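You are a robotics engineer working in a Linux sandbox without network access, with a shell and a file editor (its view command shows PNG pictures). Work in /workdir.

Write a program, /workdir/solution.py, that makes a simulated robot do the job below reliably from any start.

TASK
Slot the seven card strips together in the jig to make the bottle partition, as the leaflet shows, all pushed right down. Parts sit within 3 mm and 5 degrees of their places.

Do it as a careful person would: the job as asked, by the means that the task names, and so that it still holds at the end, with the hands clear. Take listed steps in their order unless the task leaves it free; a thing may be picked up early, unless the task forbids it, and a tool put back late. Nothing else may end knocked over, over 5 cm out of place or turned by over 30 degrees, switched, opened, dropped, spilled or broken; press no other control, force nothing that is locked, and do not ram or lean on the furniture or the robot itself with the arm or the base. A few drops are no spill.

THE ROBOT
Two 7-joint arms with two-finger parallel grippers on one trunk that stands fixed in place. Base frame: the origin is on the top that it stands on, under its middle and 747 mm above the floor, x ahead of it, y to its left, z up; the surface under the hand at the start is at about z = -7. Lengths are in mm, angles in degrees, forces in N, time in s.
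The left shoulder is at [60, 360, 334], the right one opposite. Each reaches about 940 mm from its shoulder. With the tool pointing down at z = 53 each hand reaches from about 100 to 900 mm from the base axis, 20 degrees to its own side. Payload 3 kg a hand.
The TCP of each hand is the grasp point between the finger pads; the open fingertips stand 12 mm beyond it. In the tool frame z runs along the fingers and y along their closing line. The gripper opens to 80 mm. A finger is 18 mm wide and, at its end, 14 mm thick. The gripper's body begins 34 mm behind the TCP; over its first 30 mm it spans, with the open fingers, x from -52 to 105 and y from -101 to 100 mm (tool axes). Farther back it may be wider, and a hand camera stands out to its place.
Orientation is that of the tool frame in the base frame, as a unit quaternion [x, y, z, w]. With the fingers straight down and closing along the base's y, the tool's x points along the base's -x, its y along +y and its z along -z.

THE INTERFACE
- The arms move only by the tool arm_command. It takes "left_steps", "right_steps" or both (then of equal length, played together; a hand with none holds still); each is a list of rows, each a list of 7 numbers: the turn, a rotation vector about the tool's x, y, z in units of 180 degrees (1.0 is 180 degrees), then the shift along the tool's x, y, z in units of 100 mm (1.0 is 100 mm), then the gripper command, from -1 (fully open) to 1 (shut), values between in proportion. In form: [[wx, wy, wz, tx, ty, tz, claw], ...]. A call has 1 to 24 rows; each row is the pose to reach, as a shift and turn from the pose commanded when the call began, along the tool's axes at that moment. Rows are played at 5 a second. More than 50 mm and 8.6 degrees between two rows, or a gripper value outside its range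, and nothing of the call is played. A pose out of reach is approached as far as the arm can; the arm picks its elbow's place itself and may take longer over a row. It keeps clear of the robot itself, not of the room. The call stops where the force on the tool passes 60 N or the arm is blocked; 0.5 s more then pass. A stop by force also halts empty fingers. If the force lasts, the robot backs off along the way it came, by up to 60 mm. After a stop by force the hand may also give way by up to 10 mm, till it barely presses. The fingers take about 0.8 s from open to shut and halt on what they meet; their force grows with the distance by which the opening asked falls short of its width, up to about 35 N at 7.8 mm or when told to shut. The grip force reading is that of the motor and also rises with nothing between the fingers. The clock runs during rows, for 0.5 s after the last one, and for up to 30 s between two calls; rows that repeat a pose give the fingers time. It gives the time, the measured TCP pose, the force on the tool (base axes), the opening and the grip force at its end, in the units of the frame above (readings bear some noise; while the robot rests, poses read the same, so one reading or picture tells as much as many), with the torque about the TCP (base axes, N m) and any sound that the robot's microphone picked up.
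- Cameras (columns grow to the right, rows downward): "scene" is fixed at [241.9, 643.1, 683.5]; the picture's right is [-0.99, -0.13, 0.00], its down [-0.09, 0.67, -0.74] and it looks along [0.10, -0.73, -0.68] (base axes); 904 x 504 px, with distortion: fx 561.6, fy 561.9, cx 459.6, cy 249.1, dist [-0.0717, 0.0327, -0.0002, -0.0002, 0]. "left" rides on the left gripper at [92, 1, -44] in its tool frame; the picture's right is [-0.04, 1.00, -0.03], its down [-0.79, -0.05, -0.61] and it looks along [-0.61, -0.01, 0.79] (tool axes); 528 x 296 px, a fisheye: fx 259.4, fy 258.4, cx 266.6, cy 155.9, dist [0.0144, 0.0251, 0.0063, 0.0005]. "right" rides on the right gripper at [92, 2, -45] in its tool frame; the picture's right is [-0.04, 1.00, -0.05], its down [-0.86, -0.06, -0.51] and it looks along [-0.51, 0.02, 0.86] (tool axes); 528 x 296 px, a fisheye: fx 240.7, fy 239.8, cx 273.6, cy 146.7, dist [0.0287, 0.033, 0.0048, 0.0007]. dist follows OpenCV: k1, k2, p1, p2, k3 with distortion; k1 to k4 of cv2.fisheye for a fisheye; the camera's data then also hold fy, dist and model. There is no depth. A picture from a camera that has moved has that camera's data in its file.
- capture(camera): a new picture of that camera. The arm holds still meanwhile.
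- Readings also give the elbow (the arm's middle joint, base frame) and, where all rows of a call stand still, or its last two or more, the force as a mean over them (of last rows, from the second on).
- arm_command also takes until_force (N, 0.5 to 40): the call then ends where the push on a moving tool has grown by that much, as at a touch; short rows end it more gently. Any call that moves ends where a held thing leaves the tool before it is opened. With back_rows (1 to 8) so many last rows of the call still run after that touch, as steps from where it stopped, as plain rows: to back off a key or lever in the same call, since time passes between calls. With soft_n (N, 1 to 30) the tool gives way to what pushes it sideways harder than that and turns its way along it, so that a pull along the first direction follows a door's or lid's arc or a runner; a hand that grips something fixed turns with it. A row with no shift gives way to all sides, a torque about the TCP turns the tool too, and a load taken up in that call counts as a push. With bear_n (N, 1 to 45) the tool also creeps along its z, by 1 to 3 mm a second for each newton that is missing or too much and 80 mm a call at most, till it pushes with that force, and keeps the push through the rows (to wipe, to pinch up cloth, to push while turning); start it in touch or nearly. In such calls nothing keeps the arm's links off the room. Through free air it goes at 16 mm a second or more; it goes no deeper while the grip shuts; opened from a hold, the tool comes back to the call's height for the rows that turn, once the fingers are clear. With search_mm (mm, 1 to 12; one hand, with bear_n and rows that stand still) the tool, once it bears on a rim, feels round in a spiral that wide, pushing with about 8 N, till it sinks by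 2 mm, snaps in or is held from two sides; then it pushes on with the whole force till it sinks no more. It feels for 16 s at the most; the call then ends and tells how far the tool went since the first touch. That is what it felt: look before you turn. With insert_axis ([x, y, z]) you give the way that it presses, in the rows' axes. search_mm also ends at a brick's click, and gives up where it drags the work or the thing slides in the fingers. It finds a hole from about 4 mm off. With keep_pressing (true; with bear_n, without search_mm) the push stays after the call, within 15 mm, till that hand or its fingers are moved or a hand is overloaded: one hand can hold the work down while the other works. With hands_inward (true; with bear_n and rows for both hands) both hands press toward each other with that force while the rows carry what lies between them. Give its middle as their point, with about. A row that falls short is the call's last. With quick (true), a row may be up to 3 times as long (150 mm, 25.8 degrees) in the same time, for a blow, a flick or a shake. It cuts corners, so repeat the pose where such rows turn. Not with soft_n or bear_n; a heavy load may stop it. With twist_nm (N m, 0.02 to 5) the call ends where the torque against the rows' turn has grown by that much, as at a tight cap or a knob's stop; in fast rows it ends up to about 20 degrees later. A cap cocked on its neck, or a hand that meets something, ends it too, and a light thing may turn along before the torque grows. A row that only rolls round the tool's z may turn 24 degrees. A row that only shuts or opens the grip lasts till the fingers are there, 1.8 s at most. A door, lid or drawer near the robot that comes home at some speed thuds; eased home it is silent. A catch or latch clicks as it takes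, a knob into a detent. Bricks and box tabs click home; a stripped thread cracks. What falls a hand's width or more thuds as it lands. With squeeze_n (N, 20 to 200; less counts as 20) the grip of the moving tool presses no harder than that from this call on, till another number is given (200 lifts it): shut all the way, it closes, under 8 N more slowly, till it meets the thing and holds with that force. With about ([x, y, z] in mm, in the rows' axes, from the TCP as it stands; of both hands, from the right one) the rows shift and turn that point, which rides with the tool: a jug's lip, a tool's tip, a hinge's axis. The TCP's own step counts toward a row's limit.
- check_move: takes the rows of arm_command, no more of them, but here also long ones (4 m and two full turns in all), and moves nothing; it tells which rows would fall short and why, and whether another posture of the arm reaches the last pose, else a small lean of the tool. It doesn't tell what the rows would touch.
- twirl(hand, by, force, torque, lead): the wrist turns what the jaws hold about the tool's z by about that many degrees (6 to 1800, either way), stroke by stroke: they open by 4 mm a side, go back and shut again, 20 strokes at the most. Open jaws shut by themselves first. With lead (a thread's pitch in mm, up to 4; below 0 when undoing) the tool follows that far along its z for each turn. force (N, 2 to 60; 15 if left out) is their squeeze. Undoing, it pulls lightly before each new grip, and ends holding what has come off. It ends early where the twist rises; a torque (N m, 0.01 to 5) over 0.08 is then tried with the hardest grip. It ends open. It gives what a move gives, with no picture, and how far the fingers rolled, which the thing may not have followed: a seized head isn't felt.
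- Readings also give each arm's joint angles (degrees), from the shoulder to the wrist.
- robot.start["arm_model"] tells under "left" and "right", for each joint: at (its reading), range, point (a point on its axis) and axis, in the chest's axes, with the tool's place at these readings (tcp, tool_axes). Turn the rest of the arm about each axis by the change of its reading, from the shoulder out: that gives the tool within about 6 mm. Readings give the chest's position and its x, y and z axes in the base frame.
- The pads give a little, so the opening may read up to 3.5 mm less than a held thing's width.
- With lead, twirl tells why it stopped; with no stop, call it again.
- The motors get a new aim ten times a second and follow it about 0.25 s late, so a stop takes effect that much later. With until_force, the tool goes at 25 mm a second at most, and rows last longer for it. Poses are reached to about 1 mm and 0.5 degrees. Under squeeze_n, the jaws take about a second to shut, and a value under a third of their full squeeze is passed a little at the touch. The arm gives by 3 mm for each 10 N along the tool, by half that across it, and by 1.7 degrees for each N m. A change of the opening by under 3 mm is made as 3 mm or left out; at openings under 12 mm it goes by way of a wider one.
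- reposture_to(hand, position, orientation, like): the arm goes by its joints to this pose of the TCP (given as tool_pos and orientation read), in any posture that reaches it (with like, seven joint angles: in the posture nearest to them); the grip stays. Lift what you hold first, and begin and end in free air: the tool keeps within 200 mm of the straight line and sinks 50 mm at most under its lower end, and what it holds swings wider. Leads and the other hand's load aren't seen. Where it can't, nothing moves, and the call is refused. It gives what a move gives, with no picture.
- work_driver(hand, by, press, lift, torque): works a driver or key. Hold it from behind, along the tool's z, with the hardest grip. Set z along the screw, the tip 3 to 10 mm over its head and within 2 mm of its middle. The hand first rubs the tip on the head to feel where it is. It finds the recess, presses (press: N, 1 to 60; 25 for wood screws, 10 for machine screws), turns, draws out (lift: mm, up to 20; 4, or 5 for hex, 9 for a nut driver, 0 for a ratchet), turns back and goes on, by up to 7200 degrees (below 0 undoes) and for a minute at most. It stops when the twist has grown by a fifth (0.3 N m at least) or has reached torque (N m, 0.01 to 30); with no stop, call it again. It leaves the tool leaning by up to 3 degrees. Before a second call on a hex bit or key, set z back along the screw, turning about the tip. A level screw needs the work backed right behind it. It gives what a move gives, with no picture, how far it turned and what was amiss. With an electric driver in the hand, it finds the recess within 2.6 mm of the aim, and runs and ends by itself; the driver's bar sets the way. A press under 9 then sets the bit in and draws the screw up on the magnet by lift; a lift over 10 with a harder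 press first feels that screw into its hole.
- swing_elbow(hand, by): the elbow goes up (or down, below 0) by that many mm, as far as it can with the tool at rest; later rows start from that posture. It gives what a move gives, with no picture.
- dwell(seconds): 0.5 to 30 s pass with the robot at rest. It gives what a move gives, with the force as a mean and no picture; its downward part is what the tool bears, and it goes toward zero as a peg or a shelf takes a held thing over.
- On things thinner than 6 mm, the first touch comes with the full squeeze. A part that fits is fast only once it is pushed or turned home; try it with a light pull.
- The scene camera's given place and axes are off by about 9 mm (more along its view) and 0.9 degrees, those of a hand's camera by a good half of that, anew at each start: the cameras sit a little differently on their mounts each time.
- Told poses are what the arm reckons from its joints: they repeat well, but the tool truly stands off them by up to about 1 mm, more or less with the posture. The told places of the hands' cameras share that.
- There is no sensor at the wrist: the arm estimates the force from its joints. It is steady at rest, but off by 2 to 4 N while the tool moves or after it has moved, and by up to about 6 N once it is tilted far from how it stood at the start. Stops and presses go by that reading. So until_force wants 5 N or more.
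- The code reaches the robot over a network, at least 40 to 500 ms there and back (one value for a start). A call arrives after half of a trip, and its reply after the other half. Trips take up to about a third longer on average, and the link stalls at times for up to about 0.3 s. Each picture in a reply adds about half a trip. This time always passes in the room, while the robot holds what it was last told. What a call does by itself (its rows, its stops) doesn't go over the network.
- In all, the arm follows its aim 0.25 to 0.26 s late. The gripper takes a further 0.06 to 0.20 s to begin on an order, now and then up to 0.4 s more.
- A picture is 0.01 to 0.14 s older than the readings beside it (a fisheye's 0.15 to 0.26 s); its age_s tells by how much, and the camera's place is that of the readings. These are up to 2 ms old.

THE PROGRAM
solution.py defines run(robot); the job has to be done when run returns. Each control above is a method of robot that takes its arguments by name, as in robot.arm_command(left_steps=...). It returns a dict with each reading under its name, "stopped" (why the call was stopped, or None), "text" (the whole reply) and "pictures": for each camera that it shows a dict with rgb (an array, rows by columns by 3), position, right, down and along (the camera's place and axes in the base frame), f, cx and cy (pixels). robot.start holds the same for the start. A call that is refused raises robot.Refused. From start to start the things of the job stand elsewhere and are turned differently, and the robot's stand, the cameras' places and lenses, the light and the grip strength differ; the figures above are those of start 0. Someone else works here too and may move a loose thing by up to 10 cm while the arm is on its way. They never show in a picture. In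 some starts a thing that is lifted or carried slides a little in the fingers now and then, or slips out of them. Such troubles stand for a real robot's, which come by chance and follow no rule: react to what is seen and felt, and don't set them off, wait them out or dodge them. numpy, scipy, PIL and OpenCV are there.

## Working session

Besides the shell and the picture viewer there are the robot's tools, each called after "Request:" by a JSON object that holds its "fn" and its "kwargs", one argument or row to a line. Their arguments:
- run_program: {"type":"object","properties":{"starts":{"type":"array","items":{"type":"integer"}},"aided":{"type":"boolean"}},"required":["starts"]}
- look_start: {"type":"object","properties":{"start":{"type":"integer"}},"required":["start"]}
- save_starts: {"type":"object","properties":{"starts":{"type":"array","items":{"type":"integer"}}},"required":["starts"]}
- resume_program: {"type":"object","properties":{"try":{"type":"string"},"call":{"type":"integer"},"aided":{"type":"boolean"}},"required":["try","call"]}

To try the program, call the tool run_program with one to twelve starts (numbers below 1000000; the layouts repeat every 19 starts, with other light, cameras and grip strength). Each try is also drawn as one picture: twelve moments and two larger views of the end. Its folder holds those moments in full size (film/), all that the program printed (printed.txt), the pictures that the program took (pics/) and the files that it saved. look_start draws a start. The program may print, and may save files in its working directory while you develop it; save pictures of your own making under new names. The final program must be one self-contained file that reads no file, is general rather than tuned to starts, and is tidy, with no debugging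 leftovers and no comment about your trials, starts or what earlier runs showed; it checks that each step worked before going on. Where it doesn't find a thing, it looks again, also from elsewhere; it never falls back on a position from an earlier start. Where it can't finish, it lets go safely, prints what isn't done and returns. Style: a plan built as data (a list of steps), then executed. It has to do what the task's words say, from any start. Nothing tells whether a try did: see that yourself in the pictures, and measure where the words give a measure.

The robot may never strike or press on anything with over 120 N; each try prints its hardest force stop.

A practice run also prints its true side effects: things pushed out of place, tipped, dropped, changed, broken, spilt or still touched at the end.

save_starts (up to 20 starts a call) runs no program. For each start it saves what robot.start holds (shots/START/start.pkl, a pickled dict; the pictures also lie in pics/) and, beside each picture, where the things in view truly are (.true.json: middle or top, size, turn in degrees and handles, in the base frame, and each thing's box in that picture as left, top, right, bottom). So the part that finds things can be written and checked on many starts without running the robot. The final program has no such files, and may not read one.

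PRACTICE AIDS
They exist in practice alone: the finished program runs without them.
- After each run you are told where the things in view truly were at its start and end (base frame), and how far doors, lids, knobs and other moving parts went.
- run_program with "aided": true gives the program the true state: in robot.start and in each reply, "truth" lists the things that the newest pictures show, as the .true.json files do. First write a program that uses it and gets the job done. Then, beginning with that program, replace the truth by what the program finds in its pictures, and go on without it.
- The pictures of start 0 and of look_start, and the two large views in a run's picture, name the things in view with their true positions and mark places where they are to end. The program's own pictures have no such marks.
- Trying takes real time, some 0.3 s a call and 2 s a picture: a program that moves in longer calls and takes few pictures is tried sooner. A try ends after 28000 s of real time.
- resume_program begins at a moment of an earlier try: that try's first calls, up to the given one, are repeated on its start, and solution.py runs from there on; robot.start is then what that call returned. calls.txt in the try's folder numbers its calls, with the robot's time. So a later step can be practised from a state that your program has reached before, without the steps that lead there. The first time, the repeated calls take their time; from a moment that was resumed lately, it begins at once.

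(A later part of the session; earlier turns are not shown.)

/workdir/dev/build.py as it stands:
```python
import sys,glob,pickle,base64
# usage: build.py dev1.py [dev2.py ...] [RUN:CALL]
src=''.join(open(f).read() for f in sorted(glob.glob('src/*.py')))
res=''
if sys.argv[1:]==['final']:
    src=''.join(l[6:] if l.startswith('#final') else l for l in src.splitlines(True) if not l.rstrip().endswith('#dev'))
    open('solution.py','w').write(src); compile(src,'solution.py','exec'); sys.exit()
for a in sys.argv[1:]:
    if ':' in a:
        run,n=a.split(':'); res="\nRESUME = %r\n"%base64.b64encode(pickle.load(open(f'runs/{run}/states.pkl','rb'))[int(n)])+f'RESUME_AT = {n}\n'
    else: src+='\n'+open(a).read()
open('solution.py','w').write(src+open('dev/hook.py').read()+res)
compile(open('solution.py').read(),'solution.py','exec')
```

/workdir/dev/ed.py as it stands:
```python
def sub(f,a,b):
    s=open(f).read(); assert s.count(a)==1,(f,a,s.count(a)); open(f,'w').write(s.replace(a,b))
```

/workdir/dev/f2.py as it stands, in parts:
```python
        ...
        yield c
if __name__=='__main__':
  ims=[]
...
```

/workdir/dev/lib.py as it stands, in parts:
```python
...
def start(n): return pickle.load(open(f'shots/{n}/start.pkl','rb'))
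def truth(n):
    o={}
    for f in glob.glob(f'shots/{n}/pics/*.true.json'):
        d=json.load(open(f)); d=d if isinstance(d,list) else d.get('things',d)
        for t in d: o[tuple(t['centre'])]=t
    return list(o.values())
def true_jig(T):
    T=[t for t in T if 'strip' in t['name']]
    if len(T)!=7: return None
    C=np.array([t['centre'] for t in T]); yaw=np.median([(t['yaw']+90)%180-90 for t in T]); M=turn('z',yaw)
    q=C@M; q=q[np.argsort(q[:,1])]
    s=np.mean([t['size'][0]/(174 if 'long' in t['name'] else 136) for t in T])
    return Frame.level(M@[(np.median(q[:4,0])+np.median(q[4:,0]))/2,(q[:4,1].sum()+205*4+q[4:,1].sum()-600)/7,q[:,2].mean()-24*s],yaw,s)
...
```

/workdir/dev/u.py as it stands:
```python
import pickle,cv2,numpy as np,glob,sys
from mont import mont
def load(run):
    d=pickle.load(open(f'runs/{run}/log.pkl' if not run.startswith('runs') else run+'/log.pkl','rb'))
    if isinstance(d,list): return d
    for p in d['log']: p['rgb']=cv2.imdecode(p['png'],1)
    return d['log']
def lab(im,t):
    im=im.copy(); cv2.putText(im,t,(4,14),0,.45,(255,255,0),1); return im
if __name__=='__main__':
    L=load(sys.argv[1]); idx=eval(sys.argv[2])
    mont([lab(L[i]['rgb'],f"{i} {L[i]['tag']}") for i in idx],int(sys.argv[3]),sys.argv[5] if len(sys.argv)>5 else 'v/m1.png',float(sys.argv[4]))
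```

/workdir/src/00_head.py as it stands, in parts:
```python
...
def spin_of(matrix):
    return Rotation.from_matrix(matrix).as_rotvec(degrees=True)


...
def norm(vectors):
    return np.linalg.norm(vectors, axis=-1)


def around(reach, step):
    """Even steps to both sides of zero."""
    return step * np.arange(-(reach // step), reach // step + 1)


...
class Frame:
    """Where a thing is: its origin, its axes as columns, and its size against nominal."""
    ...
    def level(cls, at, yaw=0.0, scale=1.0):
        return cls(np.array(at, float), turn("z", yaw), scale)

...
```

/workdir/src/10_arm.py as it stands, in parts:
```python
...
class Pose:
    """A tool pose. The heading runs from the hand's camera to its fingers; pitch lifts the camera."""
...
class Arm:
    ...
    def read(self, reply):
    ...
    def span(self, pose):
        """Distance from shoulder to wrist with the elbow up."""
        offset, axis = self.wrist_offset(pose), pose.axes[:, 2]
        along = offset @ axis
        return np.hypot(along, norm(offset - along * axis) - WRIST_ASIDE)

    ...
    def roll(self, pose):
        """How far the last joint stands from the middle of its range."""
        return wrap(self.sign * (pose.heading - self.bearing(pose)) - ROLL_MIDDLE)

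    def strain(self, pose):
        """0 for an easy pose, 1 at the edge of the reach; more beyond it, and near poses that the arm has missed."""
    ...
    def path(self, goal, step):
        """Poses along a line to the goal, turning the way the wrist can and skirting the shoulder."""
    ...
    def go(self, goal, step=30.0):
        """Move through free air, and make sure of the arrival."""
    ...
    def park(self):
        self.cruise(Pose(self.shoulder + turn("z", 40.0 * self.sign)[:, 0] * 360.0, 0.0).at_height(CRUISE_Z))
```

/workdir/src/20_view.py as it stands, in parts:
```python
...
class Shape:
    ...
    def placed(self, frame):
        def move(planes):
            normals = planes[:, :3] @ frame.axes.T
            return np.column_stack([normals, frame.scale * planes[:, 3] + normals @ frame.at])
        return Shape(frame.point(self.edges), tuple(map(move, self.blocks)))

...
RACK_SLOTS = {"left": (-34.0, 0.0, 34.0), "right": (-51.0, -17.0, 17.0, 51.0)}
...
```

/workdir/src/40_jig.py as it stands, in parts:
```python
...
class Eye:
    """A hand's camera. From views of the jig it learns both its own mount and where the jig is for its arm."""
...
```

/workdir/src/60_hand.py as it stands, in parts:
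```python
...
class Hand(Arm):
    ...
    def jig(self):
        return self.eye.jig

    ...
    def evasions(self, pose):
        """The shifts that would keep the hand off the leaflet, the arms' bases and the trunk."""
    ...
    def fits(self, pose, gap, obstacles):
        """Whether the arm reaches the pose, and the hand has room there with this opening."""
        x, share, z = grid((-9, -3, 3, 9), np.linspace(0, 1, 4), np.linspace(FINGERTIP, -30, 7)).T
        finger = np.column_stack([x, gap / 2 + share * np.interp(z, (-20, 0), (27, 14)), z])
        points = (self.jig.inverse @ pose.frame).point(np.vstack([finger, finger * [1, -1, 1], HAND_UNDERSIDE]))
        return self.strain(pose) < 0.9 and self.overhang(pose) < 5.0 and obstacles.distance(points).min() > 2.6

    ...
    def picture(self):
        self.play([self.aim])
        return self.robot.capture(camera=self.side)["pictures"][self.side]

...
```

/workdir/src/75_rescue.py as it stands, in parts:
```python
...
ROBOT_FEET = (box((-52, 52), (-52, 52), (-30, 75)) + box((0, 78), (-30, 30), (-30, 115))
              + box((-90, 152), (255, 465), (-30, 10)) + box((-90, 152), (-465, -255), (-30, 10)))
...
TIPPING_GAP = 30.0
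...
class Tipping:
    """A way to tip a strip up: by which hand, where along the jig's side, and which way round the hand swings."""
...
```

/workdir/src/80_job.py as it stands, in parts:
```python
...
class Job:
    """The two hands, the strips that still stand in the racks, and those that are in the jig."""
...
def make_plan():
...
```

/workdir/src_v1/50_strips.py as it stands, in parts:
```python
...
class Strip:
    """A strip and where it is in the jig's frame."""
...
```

```bash
cd /workdir && cat dev/x7.py; grep -l "g80.0.*bear_=7 \|g79...*bear_=7 " runs/*/trace.txt; for f in $(grep -l "g[78][09]\..*bear_=7 " runs/0[34]*/trace.txt | head -3); do echo $f; grep -A2 "g[78][09]\..*bear_=7 " $f | cut -c1-180 | head -24; done
```

```text
def find(hand, at, kind):
    s=hand.jig.scale
    known=JIG+RACKS['left'].placed(Frame.level([0,200/s,0]))+RACKS['right'].placed(Frame.level([0,-205/s,0]))
    hand.opening=80.0
    V=hand.looks(at,[(0, 8, 190, -100), (0, 8, 190, 100), (-60, 15, 190, 0)])
    f=find_fallen(V,[kind],np.array(at,float),known).frame
    print('seen',f.at,'long axis',f.axes[:,0],'up',f.axes[:,2],'w%.0f'%DBG['worth'])
    return f
def slide(hand,f,to,turn_by,rows):
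    yaw=f.yaw
    first=min((Pose(hand.jig.point(f.at)+(FINGERTIP+1)*UP,hand.jig.yaw+yaw+k) for k in (90,-90)),key=lambda p:hand.strain(p)+hand.strain(replace(p,heading=p.heading+turn_by))+abs(wrap(p.heading))/180)
    hand.visit(first); hand.go(first.raised(12)); hand.feel(first.raised(-4),6.0,1.5)
    print('touch',hand.tool.at,hand.force)
    a=hand.aim; d=hand.jig.point(to)-hand.jig.point(f.at); d[2]=0
    hand.play([Pose(a.at+d*k,a.heading+turn_by*k) for k in [0,0,*np.linspace(0,1,rows),1]],bear_n=7)
    print('slid',hand.tool.at,hand.force)
    hand.aim=hand.aim.at_height(hand.pose.at[2]-GIVE*hand.force[2]); hand.go(hand.aim.raised(30),10)
def run(robot):
    job=restore(); hand=job.busy_hand
    f=find(hand,[-159,84,0],'long')
    for i in range(3):
        up=f.axes[:,2]; need=wrap(180-np.degrees(np.arctan2(up[1],up[0])))
        if abs(need)<4 and abs(f.at[0]+112)<4: break
        print('need',need)
        slide(hand,f,[-112,0,0] if abs(need)<80 else [-175,f.at[1],0],np.clip(need,-80,80),14)
        f=find(hand,[*hand.tool.at[:2],0],'long')
    checkpoint((job,f),'wall')
runs/030_start17/trace.txt
192 t282 arm r [-160.8 77.7 3.2] h70.3 p-0.0 b-0.2 F[1.1 -0.8 7.2] g80.1 bear_=7  
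193 t283 arm r [-161.9 76.8 29.3] h70.5 p0.2 b0.5 F[-0.3 -1.5 -1.6] g80.1   
194 t285 arm r [-162.0 77.1 104.2] h70.5 p0.2 b0.5 F[1.2 -0.8 -0.7] g80.1 NEWl[-165.5 51.8 -9.8] y21 t90   
--
207 t314 arm r [-161.4 52.0 3.6] h30.8 p-0.3 b0.0 F[0.9 -2.0 8.0] g80.1 bear_=7  
208 t316 arm r [-162.0 51.5 30.9] h30.8 p-0.3 b0.0 F[0.6 -0.7 -1.2] g80.1   
209 t317 arm r [-161.3 51.1 104.7] h30.8 p-0.3 b0.0 F[1.5 -0.5 -1.4] g80.1   
--
222 t344 arm r [-103.0 0.1 3.1] h-0.0 p-0.3 b-0.0 F[0.1 0.8 5.8] g80.1 bear_=7  
223 t346 arm r [-104.1 0.1 31.3] h-0.0 p-0.3 b-0.0 F[2.0 -0.9 -0.9] g80.1   
224 t347 arm r [-103.6 -0.4 105.4] h-0.0 p-0.3 b-0.0 F[1.1 0.3 -2.1] g80.1   
```

```bash
cd /workdir && cat runs/030_start17/printed.txt; sed -n '/^188 /,/^192 /p;/^204 /,/^207 /p;/^219 /,/^230 /p' runs/030_start17/trace.txt | cut -c1-170; cat > dev/t3.py <<'E'
exec(open('dev/lib.py').read())
import io
class _U(pickle.Unpickler):
    def persistent_load(self,name): return globals().get(name)
def state(run,n): return _U(io.BytesIO(pickle.load(open(f'runs/{run}/states.pkl','rb'))[n])).load()
def say(*a): pass
note=say
E
```

```text
seen [-158.88   83.27  -10.33] long axis [-0.5  -0.87 -0.  ] up [ 0.87 -0.5   0.03] w32
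need -150.23778124587943
touch [-159.11   83.69    3.89] [ 0.  -0.8 -0.2]
slid [-173.83   84.05    3.45] [ 1.2 -0.6  7.2]
seen [-178.44   55.57  -10.69] long axis [-0.93 -0.36 -0.  ] up [ 0.36 -0.93 -0.03] w31
need -110.87188146455685
touch [-177.93   56.78    3.67] [ 1.8 -0.1  0.1]
slid [-174.51   56.24    3.89] [ 1.2 -1.8  8. ]
seen [-173.34   58.56  -10.56] long axis [ 0.61 -0.8   0.  ] up [-0.8  -0.61 -0.02] w36
need -37.279101371451475
touch [-173.23   58.77    3.89] [1.  0.7 0.1]
slid [-111.33    0.16    3.38] [0.  0.8 5.8]
seen [-92.47 -18.73  15.23] long axis [ 0.03 -1.   -0.04] up [ 0.29  0.04 -0.96] w18
real 115 cpu 26
188 capture right #2 
189 t273 arm r [-147.3 77.4 104.0] h150.0 p0.1 b-0.4 F[-0.6 -0.3 -1.0] g80.1   
190 t275 arm r [-146.8 77.5 15.3] h150.0 p0.1 b-0.4 F[0.6 -0.6 -0.6] g80.1   
191 t277 arm r [-147.1 77.4 3.6] h150.0 p0.1 b-0.2 F[-0.1 -0.8 -0.2] g80.1 until=6.0 STOP  the force on the tool changed by as muc 
192 t282 arm r [-160.8 77.7 3.2] h70.3 p-0.0 b-0.2 F[1.1 -0.8 7.2] g80.1 bear_=7  
204 t305 arm r [-164.7 51.2 105.3] h110.8 p0.1 b0.1 F[0.5 1.0 -2.9] g80.1   
205 t307 arm r [-165.0 51.9 14.8] h110.8 p0.2 b0.1 F[0.8 -2.0 -0.2] g80.1   
206 t310 arm r [-164.5 52.5 3.4] h110.8 p0.0 b0.0 F[1.8 -0.4 0.1] g80.1 until=6.0 STOP  the force on the tool changed by as muc 
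207 t314 arm r [-161.4 52.0 3.6] h30.8 p-0.3 b0.0 F[0.9 -2.0 8.0] g80.1 bear_=7  
219 t336 arm r [-160.1 53.4 104.9] h37.2 p-0.2 b-0.1 F[2.2 0.9 -1.7] g80.1   
220 t337 arm r [-160.3 53.8 15.2] h37.4 p0.2 b-0.1 F[0.7 0.1 -0.7] g80.1   
221 t340 arm r [-160.2 54.3 3.6] h37.3 p0.1 b0.0 F[1.1 0.5 0.1] g80.1 until=6.0 STOP  the force on the tool changed by as muc 
222 t344 arm r [-103.0 0.1 3.1] h-0.0 p-0.3 b-0.0 F[0.1 0.8 5.8] g80.1 bear_=7  
223 t346 arm r [-104.1 0.1 31.3] h-0.0 p-0.3 b-0.0 F[2.0 -0.9 -0.9] g80.1   
224 t347 arm r [-103.6 -0.4 105.4] h-0.0 p-0.3 b-0.0 F[1.1 0.3 -2.1] g80.1   
225 t349 arm r [-68.3 98.0 113.0] h-0.1 p22.3 b-0.1 F[0.9 -0.6 0.5] g80.1 NEWl[-103.5 1.6 -9.8] y90 t90   
226 t350 arm r [-68.3 97.9 112.9] h-0.1 p22.3 b-0.1 F[0.7 -1.0 1.1] g80.1   
227 capture right #9 
228 t352 arm r [-68.5 -102.7 112.6] h0.0 p22.3 b0.0 F[1.1 0.9 -0.4] g80.1   
229 t353 arm r [-68.4 -102.4 112.6] h-0.1 p22.3 b-0.1 F[0.9 1.1 -0.6] g80.1   
230 capture right #10 
```

```bash
cd /workdir && cat >> dev/t3.py <<'E'
class R: pass
def fake(n,seated=7):
    for m in (n,n+19,n+95,n+114):
        try: J=true_jig(truth(m))
        except Exception: J=None
        if J: break
    r=R(); r.start=start(n); job=Job(r)
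    if J is None: J={11:Frame.level([307,56,3],0,.95),17:Frame.level([348,-45,3],0,.93),2:Frame.level([356,50,3],0,.95),14:Frame.level([289,-113,5],-8,.95)}[n]; print('guess',n)
    for h in job.hands: h.eye=Eye(J)
    job.racks={'left':Frame.level([0,200/J.scale,0]),'right':Frame.level([0,-205/J.scale,0])}
    P=[s.arguments[0] for s in make_plan() if s.action is Job.slot_in]
    job.seated=P[:seated]
    job.loose=[Strip('long' if side=='left' else 'short',rack@Frame.level([0,y,24.5])) for side,rack in job.racks.items() for y in RACK_SLOTS[side]]
    return job
def why(hand,pose,gap,obstacles):
    s=hand.span(pose)
    if hand.strain(pose)>=0.9: return 'roll' if abs(hand.roll(pose))>138 else 'near' if s<300 else 'far'
    e=[norm(v) for v in hand.evasions(pose)]
    if sum(e)>=5: return ['leaf','own','other','trunk'][int(np.argmax(e))]
    if not hand.fits(pose,gap,obstacles): return 'feet' if not hand.fits(pose,gap,ROBOT_FEET.placed(hand.jig.inverse)) else 'obst'
if __name__=='__main__' and sys.argv[0].endswith('t3.py'):
  for n in range(19):
    job=fake(n,6); O=job.obstacles; print(n,job.hands[0].jig.at.round(),round(job.hands[0].jig.yaw),round(job.hands[0].jig.scale,2))
    for h in job.hands:
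      for sense in (1,-1):
        out=[]
        for y in around(76,38):
            t=Tipping(h,y,sense); w=[(i,why(h,p,TIPPING_GAP,O)) for i,p in enumerate(t.keys)]; w=[f'{b}{a}' for a,b in w if b]
            out.append(w[0] if w else 'OK')
        print('   ',h.side[0],sense,*out,end=' |')
    print()
E
python3 dev/t3.py
```

```text
0 [311.  36.   5.] -14 1.0
    l 1 trunk0 feet0 roll7 roll7 near5 |    l -1 trunk0 feet0 obst8 obst8 near8 |    r 1 trunk0 feet0 obst8 obst8 obst9 |    r -1 trunk0 feet0 roll7 roll7 roll7 |
1 [312.  33.   5.] 3 0.93
    l 1 feet0 feet0 feet0 feet1 near5 |    l -1 feet0 feet0 feet0 feet4 obst8 |    r 1 feet0 feet0 feet0 feet1 obst9 |    r -1 feet0 feet0 feet0 feet4 roll7 |
guess 2
2 [356.  50.   3.] 0 0.95
    l 1 roll7 roll7 roll7 roll7 roll7 |    l -1 obst9 obst9 obst8 obst8 obst8 |    r 1 obst9 obst8 obst8 obst8 obst9 |    r -1 roll7 roll7 roll7 roll7 roll7 |
3 [363.  80.  10.] -3 0.99
    l 1 roll7 roll7 roll7 roll7 near5 |    l -1 obst9 obst9 obst8 obst8 obst8 |    r 1 obst9 obst8 obst8 obst8 obst9 |    r -1 roll7 roll7 roll7 roll7 roll7 |
4 [359. -99.   8.] 5 0.95
    l 1 roll7 roll7 roll7 roll7 roll7 |    l -1 obst9 obst9 obst8 obst8 obst8 |    r 1 near8 obst8 obst8 obst8 obst9 |    r -1 near5 near6 roll7 roll7 roll7 |
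5 [ 356. -394.    4.] 13 0.99
    l 1 far0 far0 far0 other0 other0 |    l -1 far0 far0 far0 other0 other0 |    r 1 near3 near0 near0 near0 near0 |    r -1 near8 near0 near0 near0 near0 |Traceback (most recent call last):
  File "/workdir/dev/t3.py", line 30, in <module>
    job=fake(n,6); O=job.obstacles; print(n,job.hands[0].jig.at.round(),round(job.hands[0].jig.yaw),round(job.hands[0].jig.scale,2))
  File "/workdir/dev/t3.py", line 15, in fake
    if J is None: J={11:Frame.level([307,56,3],0,.95),17:Frame.level([348,-45,3],0,.93),2:Frame.level([356,50,3],0,.95),14:Frame.level([289,-113,5],-8,.95)}[n]; print('guess',n)
                    ~~~~~~~~~~~~~~~~~~~~~~~~~~~~~~~~~~~~~~~~~~~~~~~~~~~~~~~~~~~~~~~~~~~~~~~~~~~~~~~~~~~~~~~~~~~~~~~~~~~~~~~~~~~~~~~~~~~~~~~~~~~~~~~~~~~~~~~~^^^
KeyError: 6
```

```bash
cd /workdir && python3 - <<'E'
import sys; sys.path.insert(0,'dev')
from ed import sub
sub('dev/t3.py',"J={11:","J={6:Frame.level([298,-129,9],-14,.95),11:")
E
cat > dev/t4.py <<'E'
exec(open('dev/t3.py').read())
for n in range(19):
  for seated in (2,6):
    job=fake(n,seated); O=job.obstacles
    if seated==2: print(n,job.hands[0].jig.at.round(),round(job.hands[0].jig.yaw),round(job.hands[0].jig.scale,2))
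    for h in job.hands:
        sense=-h.sign; out=[]
        for y in around(95,19):
            t=Tipping(h,y-6.6*sense,sense); w=[(i,why(h,p,TIPPING_GAP,O)) for i,p in enumerate(t.keys)]; w=[f'{b[:2]}{a}' for a,b in w if b]
            out.append(w[0] if w else 'OK!')
        print('   ',h.side[0],*out,end=' |')
    print()
E
python3 dev/t4.py | grep -v guess
```

```text
0 [311.  36.   5.] -14 1.0
    l tr0 tr0 fe0 fe0 OK! OK! OK! OK! OK! ne8 ne8 |    r tr0 tr0 tr0 fe0 fe0 OK! OK! OK! OK! ob9 ob9 |
    l tr0 tr0 fe0 fe0 ob8 ob9 ob8 ob9 ob8 ne8 ne8 |    r tr0 tr0 tr0 fe0 fe0 ob9 ob8 ob9 ob8 ob9 ob9 |
1 [312.  33.   5.] 3 0.93
    l ob9 fe0 fe0 fe0 fe0 fe0 fe0 fe4 OK! ob9 ob9 |    r fe5 fe4 fe0 fe0 fe0 fe0 fe0 fe0 OK! ob9 ob9 |
    l ob9 fe0 fe0 fe0 fe0 fe0 fe0 fe4 ob8 ob9 ob9 |    r fe5 fe4 fe0 fe0 fe0 fe0 fe0 fe0 ob8 ob9 ob9 |
2 [356.  50.   3.] 0 0.95
    l ob9 ob9 OK! OK! OK! OK! OK! OK! OK! ob9 ob9 |    r ob9 ob9 OK! OK! OK! OK! OK! OK! OK! ob9 ob9 |
    l ob9 ob9 ob9 ob9 ob8 ob9 ob8 ob9 ob8 ob9 ob9 |    r ob9 ob9 ob9 ob9 ob8 ob9 ob8 ob9 ob8 ob9 ob9 |
3 [363.  80.  10.] -3 0.99
    l ob9 ob9 OK! OK! OK! OK! OK! OK! OK! ne8 ne8 |    r ob9 ob9 OK! OK! OK! OK! OK! OK! OK! ob9 ob9 |
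    l ob9 ob9 ob9 ob9 ob8 ob9 ob8 ob9 ob8 ne8 ne8 |    r ob9 ob9 ob9 ob9 ob8 ob9 ob8 ob9 ob8 ob9 ob9 |
4 [359. -99.   8.] 5 0.95
    l ob9 ob9 OK! OK! OK! OK! OK! OK! OK! ob9 ob9 |    r ne8 ne8 ne8 OK! OK! OK! OK! OK! OK! ob9 ob9 |
    l ob9 ob9 ob9 ob9 ob8 ob9 ob8 ob9 ob8 ob9 ob9 |    r ne8 ne8 ne8 ob9 ob8 ob9 ob8 ob9 ob8 ob9 ob9 |
5 [ 356. -394.    4.] 13 0.99
    l fa0 fa0 fa0 fa0 fa0 fa0 ot0 ot0 ot0 ot0 ot0 |    r ne3 ne3 ne0 ne0 ne0 ne0 ne0 ne0 ne0 ne0 ne0 |
    l fa0 fa0 fa0 fa0 fa0 fa0 ot0 ot0 ot0 ot0 ot0 |    r ne3 ne3 ne0 ne0 ne0 ne0 ne0 ne0 ne0 ne0 ne0 |
6 [ 298. -129.    9.] -14 0.95
    l ot0 ot5 OK! OK! OK! OK! fe0 fe0 fe0 fe0 fe0 |    r ne0 ne0 ne0 ne8 ne8 OK! fe4 fe0 fe0 fe0 fe0 |
    l ot0 ot5 ob9 ob9 ob8 ob9 fe0 fe0 fe0 fe0 fe0 |    r ne0 ne0 ne0 ne8 ne8 ob9 fe4 fe0 fe0 fe0 fe0 |
7 [306. -23.   9.] -8 0.96
    l fe0 fe0 fe0 fe0 fe0 fe0 fe0 fe0 fe5 ob9 ob9 |    r ob9 fe0 fe0 fe0 fe0 fe0 fe0 fe0 fe1 ob9 ob9 |
    l fe0 fe0 fe0 fe0 fe0 fe0 fe0 fe0 fe5 ob9 ob9 |    r ob9 fe0 fe0 fe0 fe0 fe0 fe0 fe0 fe1 ob9 ob9 |
8 [306. -32.  11.] -8 0.96
    l ob9 fe0 fe0 fe0 fe0 fe0 fe0 fe0 fe4 ob9 ob9 |    r ob9 ob9 fe0 fe0 fe0 fe0 fe0 fe0 fe0 ob9 ob9 |
    l ob9 fe0 fe0 fe0 fe0 fe0 fe0 fe0 fe4 ob9 ob9 |    r ob9 ob9 fe0 fe0 fe0 fe0 fe0 fe0 fe0 ob9 ob9 |
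9 [317. 115.  10.] 12 0.98
    l ob9 fe0 fe0 fe0 fe0 OK! OK! ne8 ne0 ne0 ne0 |    r ob9 ob9 fe0 fe0 fe0 OK! OK! OK! OK! ob9 ot5 |
    l ob9 fe0 fe0 fe0 fe0 ob9 ob8 ne8 ne0 ne0 ne0 |    r ob9 ob9 fe0 fe0 fe0 ob9 ob8 ob9 ob8 ob9 ot5 |
10 [280.  24.   5.] -10 1.0
    l tr0 tr0 tr0 tr0 tr0 fe0 fe4 fe7 OK! ne8 ne8 |    r tr0 tr0 tr0 tr0 tr0 fe0 fe0 fe7 OK! ob9 ob9 |
    l tr0 tr0 tr0 tr0 tr0 fe0 fe4 fe7 ob8 ne8 ne8 |    r tr0 tr0 tr0 tr0 tr0 fe0 fe0 fe7 ob8 ob9 ob9 |
11 [307.  56.   3.] 0 0.95
    l fe0 fe0 fe0 fe0 fe0 fe4 OK! OK! OK! ne8 ne8 |    r fe0 fe0 fe0 fe0 fe0 fe0 OK! OK! OK! ob9 ob9 |
    l fe0 fe0 fe0 fe0 fe0 fe4 ob8 ob9 ob8 ne8 ne8 |    r fe0 fe0 fe0 fe0 fe0 fe0 ob8 ob9 ob8 ob9 ob9 |
12 [307.   1.  12.] 0 1.0
    l ob9 fe0 fe0 fe0 fe0 fe0 fe0 fe0 fe0 ob9 ob9 |    r ob9 ob9 fe0 fe0 fe0 fe0 fe0 fe0 fe0 fe0 ob9 |
    l ob9 fe0 fe0 fe0 fe0 fe0 fe0 fe0 fe0 ob9 ob9 |    r ob9 ob9 fe0 fe0 fe0 fe0 fe0 fe0 fe0 fe0 ob9 |
13 [282.  38.   7.] -7 0.93
    l tr0 tr0 tr0 tr0 fe0 fe0 fe4 OK! OK! ne8 ne8 |    r tr0 tr0 tr0 tr0 tr0 fe0 fe1 OK! OK! ob9 ob9 |
    l tr0 tr0 tr0 tr0 fe0 fe0 fe4 ob9 ob8 ne8 ne8 |    r tr0 tr0 tr0 tr0 tr0 fe0 fe1 ob9 ob8 ob9 ob9 |
14 [ 290. -110.   11.] -8 0.96
    l ot0 ot5 OK! OK! OK! fe0 fe0 fe0 fe0 fe0 fe0 |    r ne0 ne0 ne0 ne8 ne8 OK! fe0 fe0 fe0 fe0 fe0 |
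    l ot0 ot5 ob9 ob9 ob8 fe0 fe0 fe0 fe0 fe0 fe0 |    r ne0 ne0 ne0 ne8 ne8 ob9 fe0 fe0 fe0 fe0 fe0 |
15 [331.  -7.   4.] -1 0.98
    l ob9 ob9 fe0 fe0 fe0 fe0 fe0 fe0 OK! ob9 ob9 |    r ob9 ob9 OK! fe0 fe0 fe0 fe0 fe0 fe0 ob9 ob9 |
    l ob9 ob9 fe0 fe0 fe0 fe0 fe0 fe0 ob8 ob9 ob9 |    r ob9 ob9 ob9 fe0 fe0 fe0 fe0 fe0 fe0 ob9 ob9 |
16 [299. -95.  10.] -8 0.93
    l ot5 ob9 OK! OK! OK! fe1 fe0 fe0 fe0 fe0 fe0 |    r ne0 ne0 ne8 OK! OK! fe4 fe0 fe0 fe0 fe0 fe0 |
    l ot5 ob9 ob9 ob9 ob8 fe1 fe0 fe0 fe0 fe0 fe0 |    r ne0 ne0 ne8 ob9 ob8 fe4 fe0 fe0 fe0 fe0 fe0 |
17 [348. -45.   3.] 0 0.93
    l ob9 ob9 OK! OK! OK! OK! OK! OK! OK! ob9 ob9 |    r ob9 ob9 OK! OK! OK! OK! OK! OK! OK! ob9 ob9 |
    l ob9 ob9 ob9 ob9 ob8 ob9 ob8 ob9 ob8 ob9 ob9 |    r ob9 ob9 ob9 ob9 ob8 ob9 ob8 ob9 ob8 ob9 ob9 |
18 [272.  25.   2.] -13 0.94
    l tr0 tr0 tr0 tr0 fe0 fe4 fe7 OK! OK! ne8 ne8 |    r tr0 tr0 tr0 tr0 tr0 fe0 fe7 fe7 OK! ob9 ob9 |
    l tr0 tr0 tr0 tr0 fe0 fe4 fe7 ob9 ob8 ne8 ne8 |    r tr0 tr0 tr0 tr0 tr0 fe0 fe7 fe7 ob8 ob9 ob9 |
```

```bash
cd /workdir && cat > dev/x12.py <<'E'
def chk(hand, poses):
    o = hand.aim; A = o.axes
    rows = [[*map(float, spin_of(A.T @ p.axes)/180), *map(float, A.T @ (p.at-o.at)/100), 0.25] for p in poses]
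    return hand.robot.check_move(**{hand.side+'_steps': rows})
def run(robot):
    job = Job(robot); L, R = job.hands; R.park()
    print(L.camera.at, R.camera.at)
    L.go(Pose(np.array([300., 80, 350]), 0)); L.go(Pose(np.array([260., 80, 170]), 0, 16))
    first = True
    for y in (0, 40, 60, 80):
        r = chk(L, [Pose(np.array([x, y, 8.]), 0, 16) for x in range(230, 110, -10)])
        if first: print({k: str(v)[:700] for k, v in r.items() if not k.startswith(('left_', 'right_'))}); first = False
        print(y, r['text'][:330].replace('\n', ' | '))
    for p in (Pose(np.array([170., 130, 230]), 0, 50), Pose(np.array([170., -130, 230]), 0, 50), Pose(np.array([200., 0, 260]), 0, 50), Pose(np.array([70., 130, 160]), -90, -15)):
        try: L.go(p); L.picture()
        except Trouble as t: print(t)
    L.go(Pose(np.array([260., 80, 200]), 0, 16)); L.park()
    R.go(Pose(np.array([340., -340, 350]), 0)); R.go(Pose(np.array([340., -340, 200]), 0))
    for pitch in (0, 16, 30):
        P = [Pose(np.array([x, -350, 50.]), 0, pitch) for x in range(320, 150, -10)]
        print(pitch, [round(R.span(p)) for p in P], chk(R, P)['text'][:300].replace('\n', ' | '))
E
python3 dev/build.py dev/x12.py
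```

```text
(no output)
```

Request:
{"fn": "run_program", "kwargs": {
  "starts": [50],
  "aided": true
}}

```text
start 50: the program ran to its end; ended at 38 s after 28 calls; force stops 0; side effects: none; picture: runs/060_start50/film.png
truly, at the start (base frame, mm): long strip middle [306.0, 235.0, 36.0], turned 0.0 degrees; long strip middle [306.0, 201.0, 36.0], turned 0.0 degrees; long strip middle [306.0, 168.0, 36.0], turned 0.0 degrees; short strip middle [308.0, -153.0, 36.0], turned 0.0 degrees; short strip middle [308.0, -187.0, 36.0], turned 0.0 degrees; short strip middle [309.0, -221.0, 36.0], turned 0.0 degrees; short strip middle [309.0, -254.0, 36.0], turned 0.0 degrees; spine cloth roll middle [534.0, 246.0, 13.0], turned 135.0 degrees; leaflet middle [563.0, -58.0, 138.0], turned -85.0 degrees; green swatch middle [388.0, 343.0, 19.0], turned -90.0 degrees; spine cloth roll middle [392.0, -306.0, 13.0], turned -123.0 degrees; cut board pile middle [543.0, -409.0, 19.0], turned 39.0 degrees; leaflet middle [582.0, 583.0, 138.0], turned -90.0 degrees; blue swatch middle [365.0, 417.0, 19.0], turned -95.0 degrees; orange swatch middle [398.0, 495.0, 19.0], turned -90.0 degrees
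truly, at the end (base frame, mm): long strip middle [306.0, 235.0, 36.0], turned 0.0 degrees; long strip middle [306.0, 201.0, 36.0], turned 0.0 degrees; long strip middle [306.0, 168.0, 36.0], turned 0.0 degrees; short strip middle [308.0, -153.0, 36.0], turned 0.0 degrees; short strip middle [308.0, -187.0, 36.0], turned 0.0 degrees; short strip middle [309.0, -221.0, 36.0], turned 0.0 degrees; short strip middle [309.0, -254.0, 36.0], turned 0.0 degrees; spine cloth roll middle [392.0, -306.0, 13.0], turned -123.0 degrees; cut board pile middle [543.0, -409.0, 19.0], turned 39.0 degrees; orange swatch middle [398.0, 495.0, 19.0], turned -90.0 degrees; red swatch middle [261.0, 494.0, 19.0], turned -89.0 degrees; leaflet middle [582.0, 583.0, 138.0], turned -90.0 degrees; leaflet middle [533.0, -51.0, 138.0], turned -77.0 degrees; title cover middle [204.0, 668.0, 19.0], turned -90.0 degrees; blue swatch middle [365.0, 417.0, 19.0], turned -95.0 degrees; cream swatch middle [212.0, 418.0, 19.0], turned -90.0 degrees
[ 93.8  -5.  -46.8] [ 90.9  -5.3 -45.7]
{'stopped': 'None', 'text': 'every row is in reach', 'every row is in reach': '', 'truth': "[{'name': 'long strip', 'centre': [306.0, 235.0, 36.0], 'size': [174.0, 2.0, 56.0], 'yaw': 0.0, 'tilt': 0, 'foot_top_z': [8.0, 64.0]}, {'name': 'long strip', 'centre': [306.0, 201.0, 36.0], 'size': [174.0, 2.0, 56.0], 'yaw': 0.0, 'tilt': 0, 'foot_top_z': [8.0, 64.0]}, {'name': 'long strip', 'centre': [306.0, 168.0, 36.0], 'size': [174.0, 2.0, 56.0], 'yaw': 0.0, 'tilt': 0, 'foot_top_z': [8.0, 64.0]}, {'name': 'short strip', 'centre': [308.0, -153.0, 36.0], 'size': [136.0, 2.0, 56.0], 'yaw': 0.0, 'tilt': 0, 'foot_top_z': [8.0, 64.0]}, {'name': 'short strip', 'centre': [308.0, -187.0, 36.0], 'size': [136.0, 2.0, 56.0], 'yaw': 0.0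, 'tilt': 0, 'foot_top_z': [8.0, 64.0]}, {'name': 'short strip', '", 'pictures': '{}'}
0 every row is in reach
40 every row is in reach
60 every row is in reach
80 every row is in reach
the left arm does not reach [ 70. 130. 160.]
0 [189, 180, 171, 162, 153, 144, 136, 128, 120, 113, 106, 99, 93, 88, 84, 80, 78] right hand would fall short: row 1, 2, 3, 4, 5, 6, 7, 8, 9, 10, 11, 12, 13, 14, 15, 16, 17 (row 1: the arm would meet the robot's body; short by 105.0 mm and 0.0 degrees; no clear posture reaches the last pose from here)
16 [240, 231, 221, 212, 202, 192, 183, 174, 164, 155, 146, 137, 128, 119, 111, 103, 95] right hand would fall short: row 9, 10, 11, 12, 13, 14, 15, 16, 17 (row 9: joint 4 at its end (1 is at the shoulder); short by 9.0 mm and 0.0 degrees; no clear posture reaches the last pose from here)
30 [294, 284, 274, 265, 255, 245, 235, 226, 216, 207, 197, 188, 178, 169, 160, 150, 141] right hand would fall short: row 10, 11, 12, 13, 14, 15, 16, 17 (row 10: joint 4 at its end (1 is at the shoulder); short by 8.0 mm and 0.0 degrees; no clear posture reaches the last pose from here)
real 23 cpu 0
```

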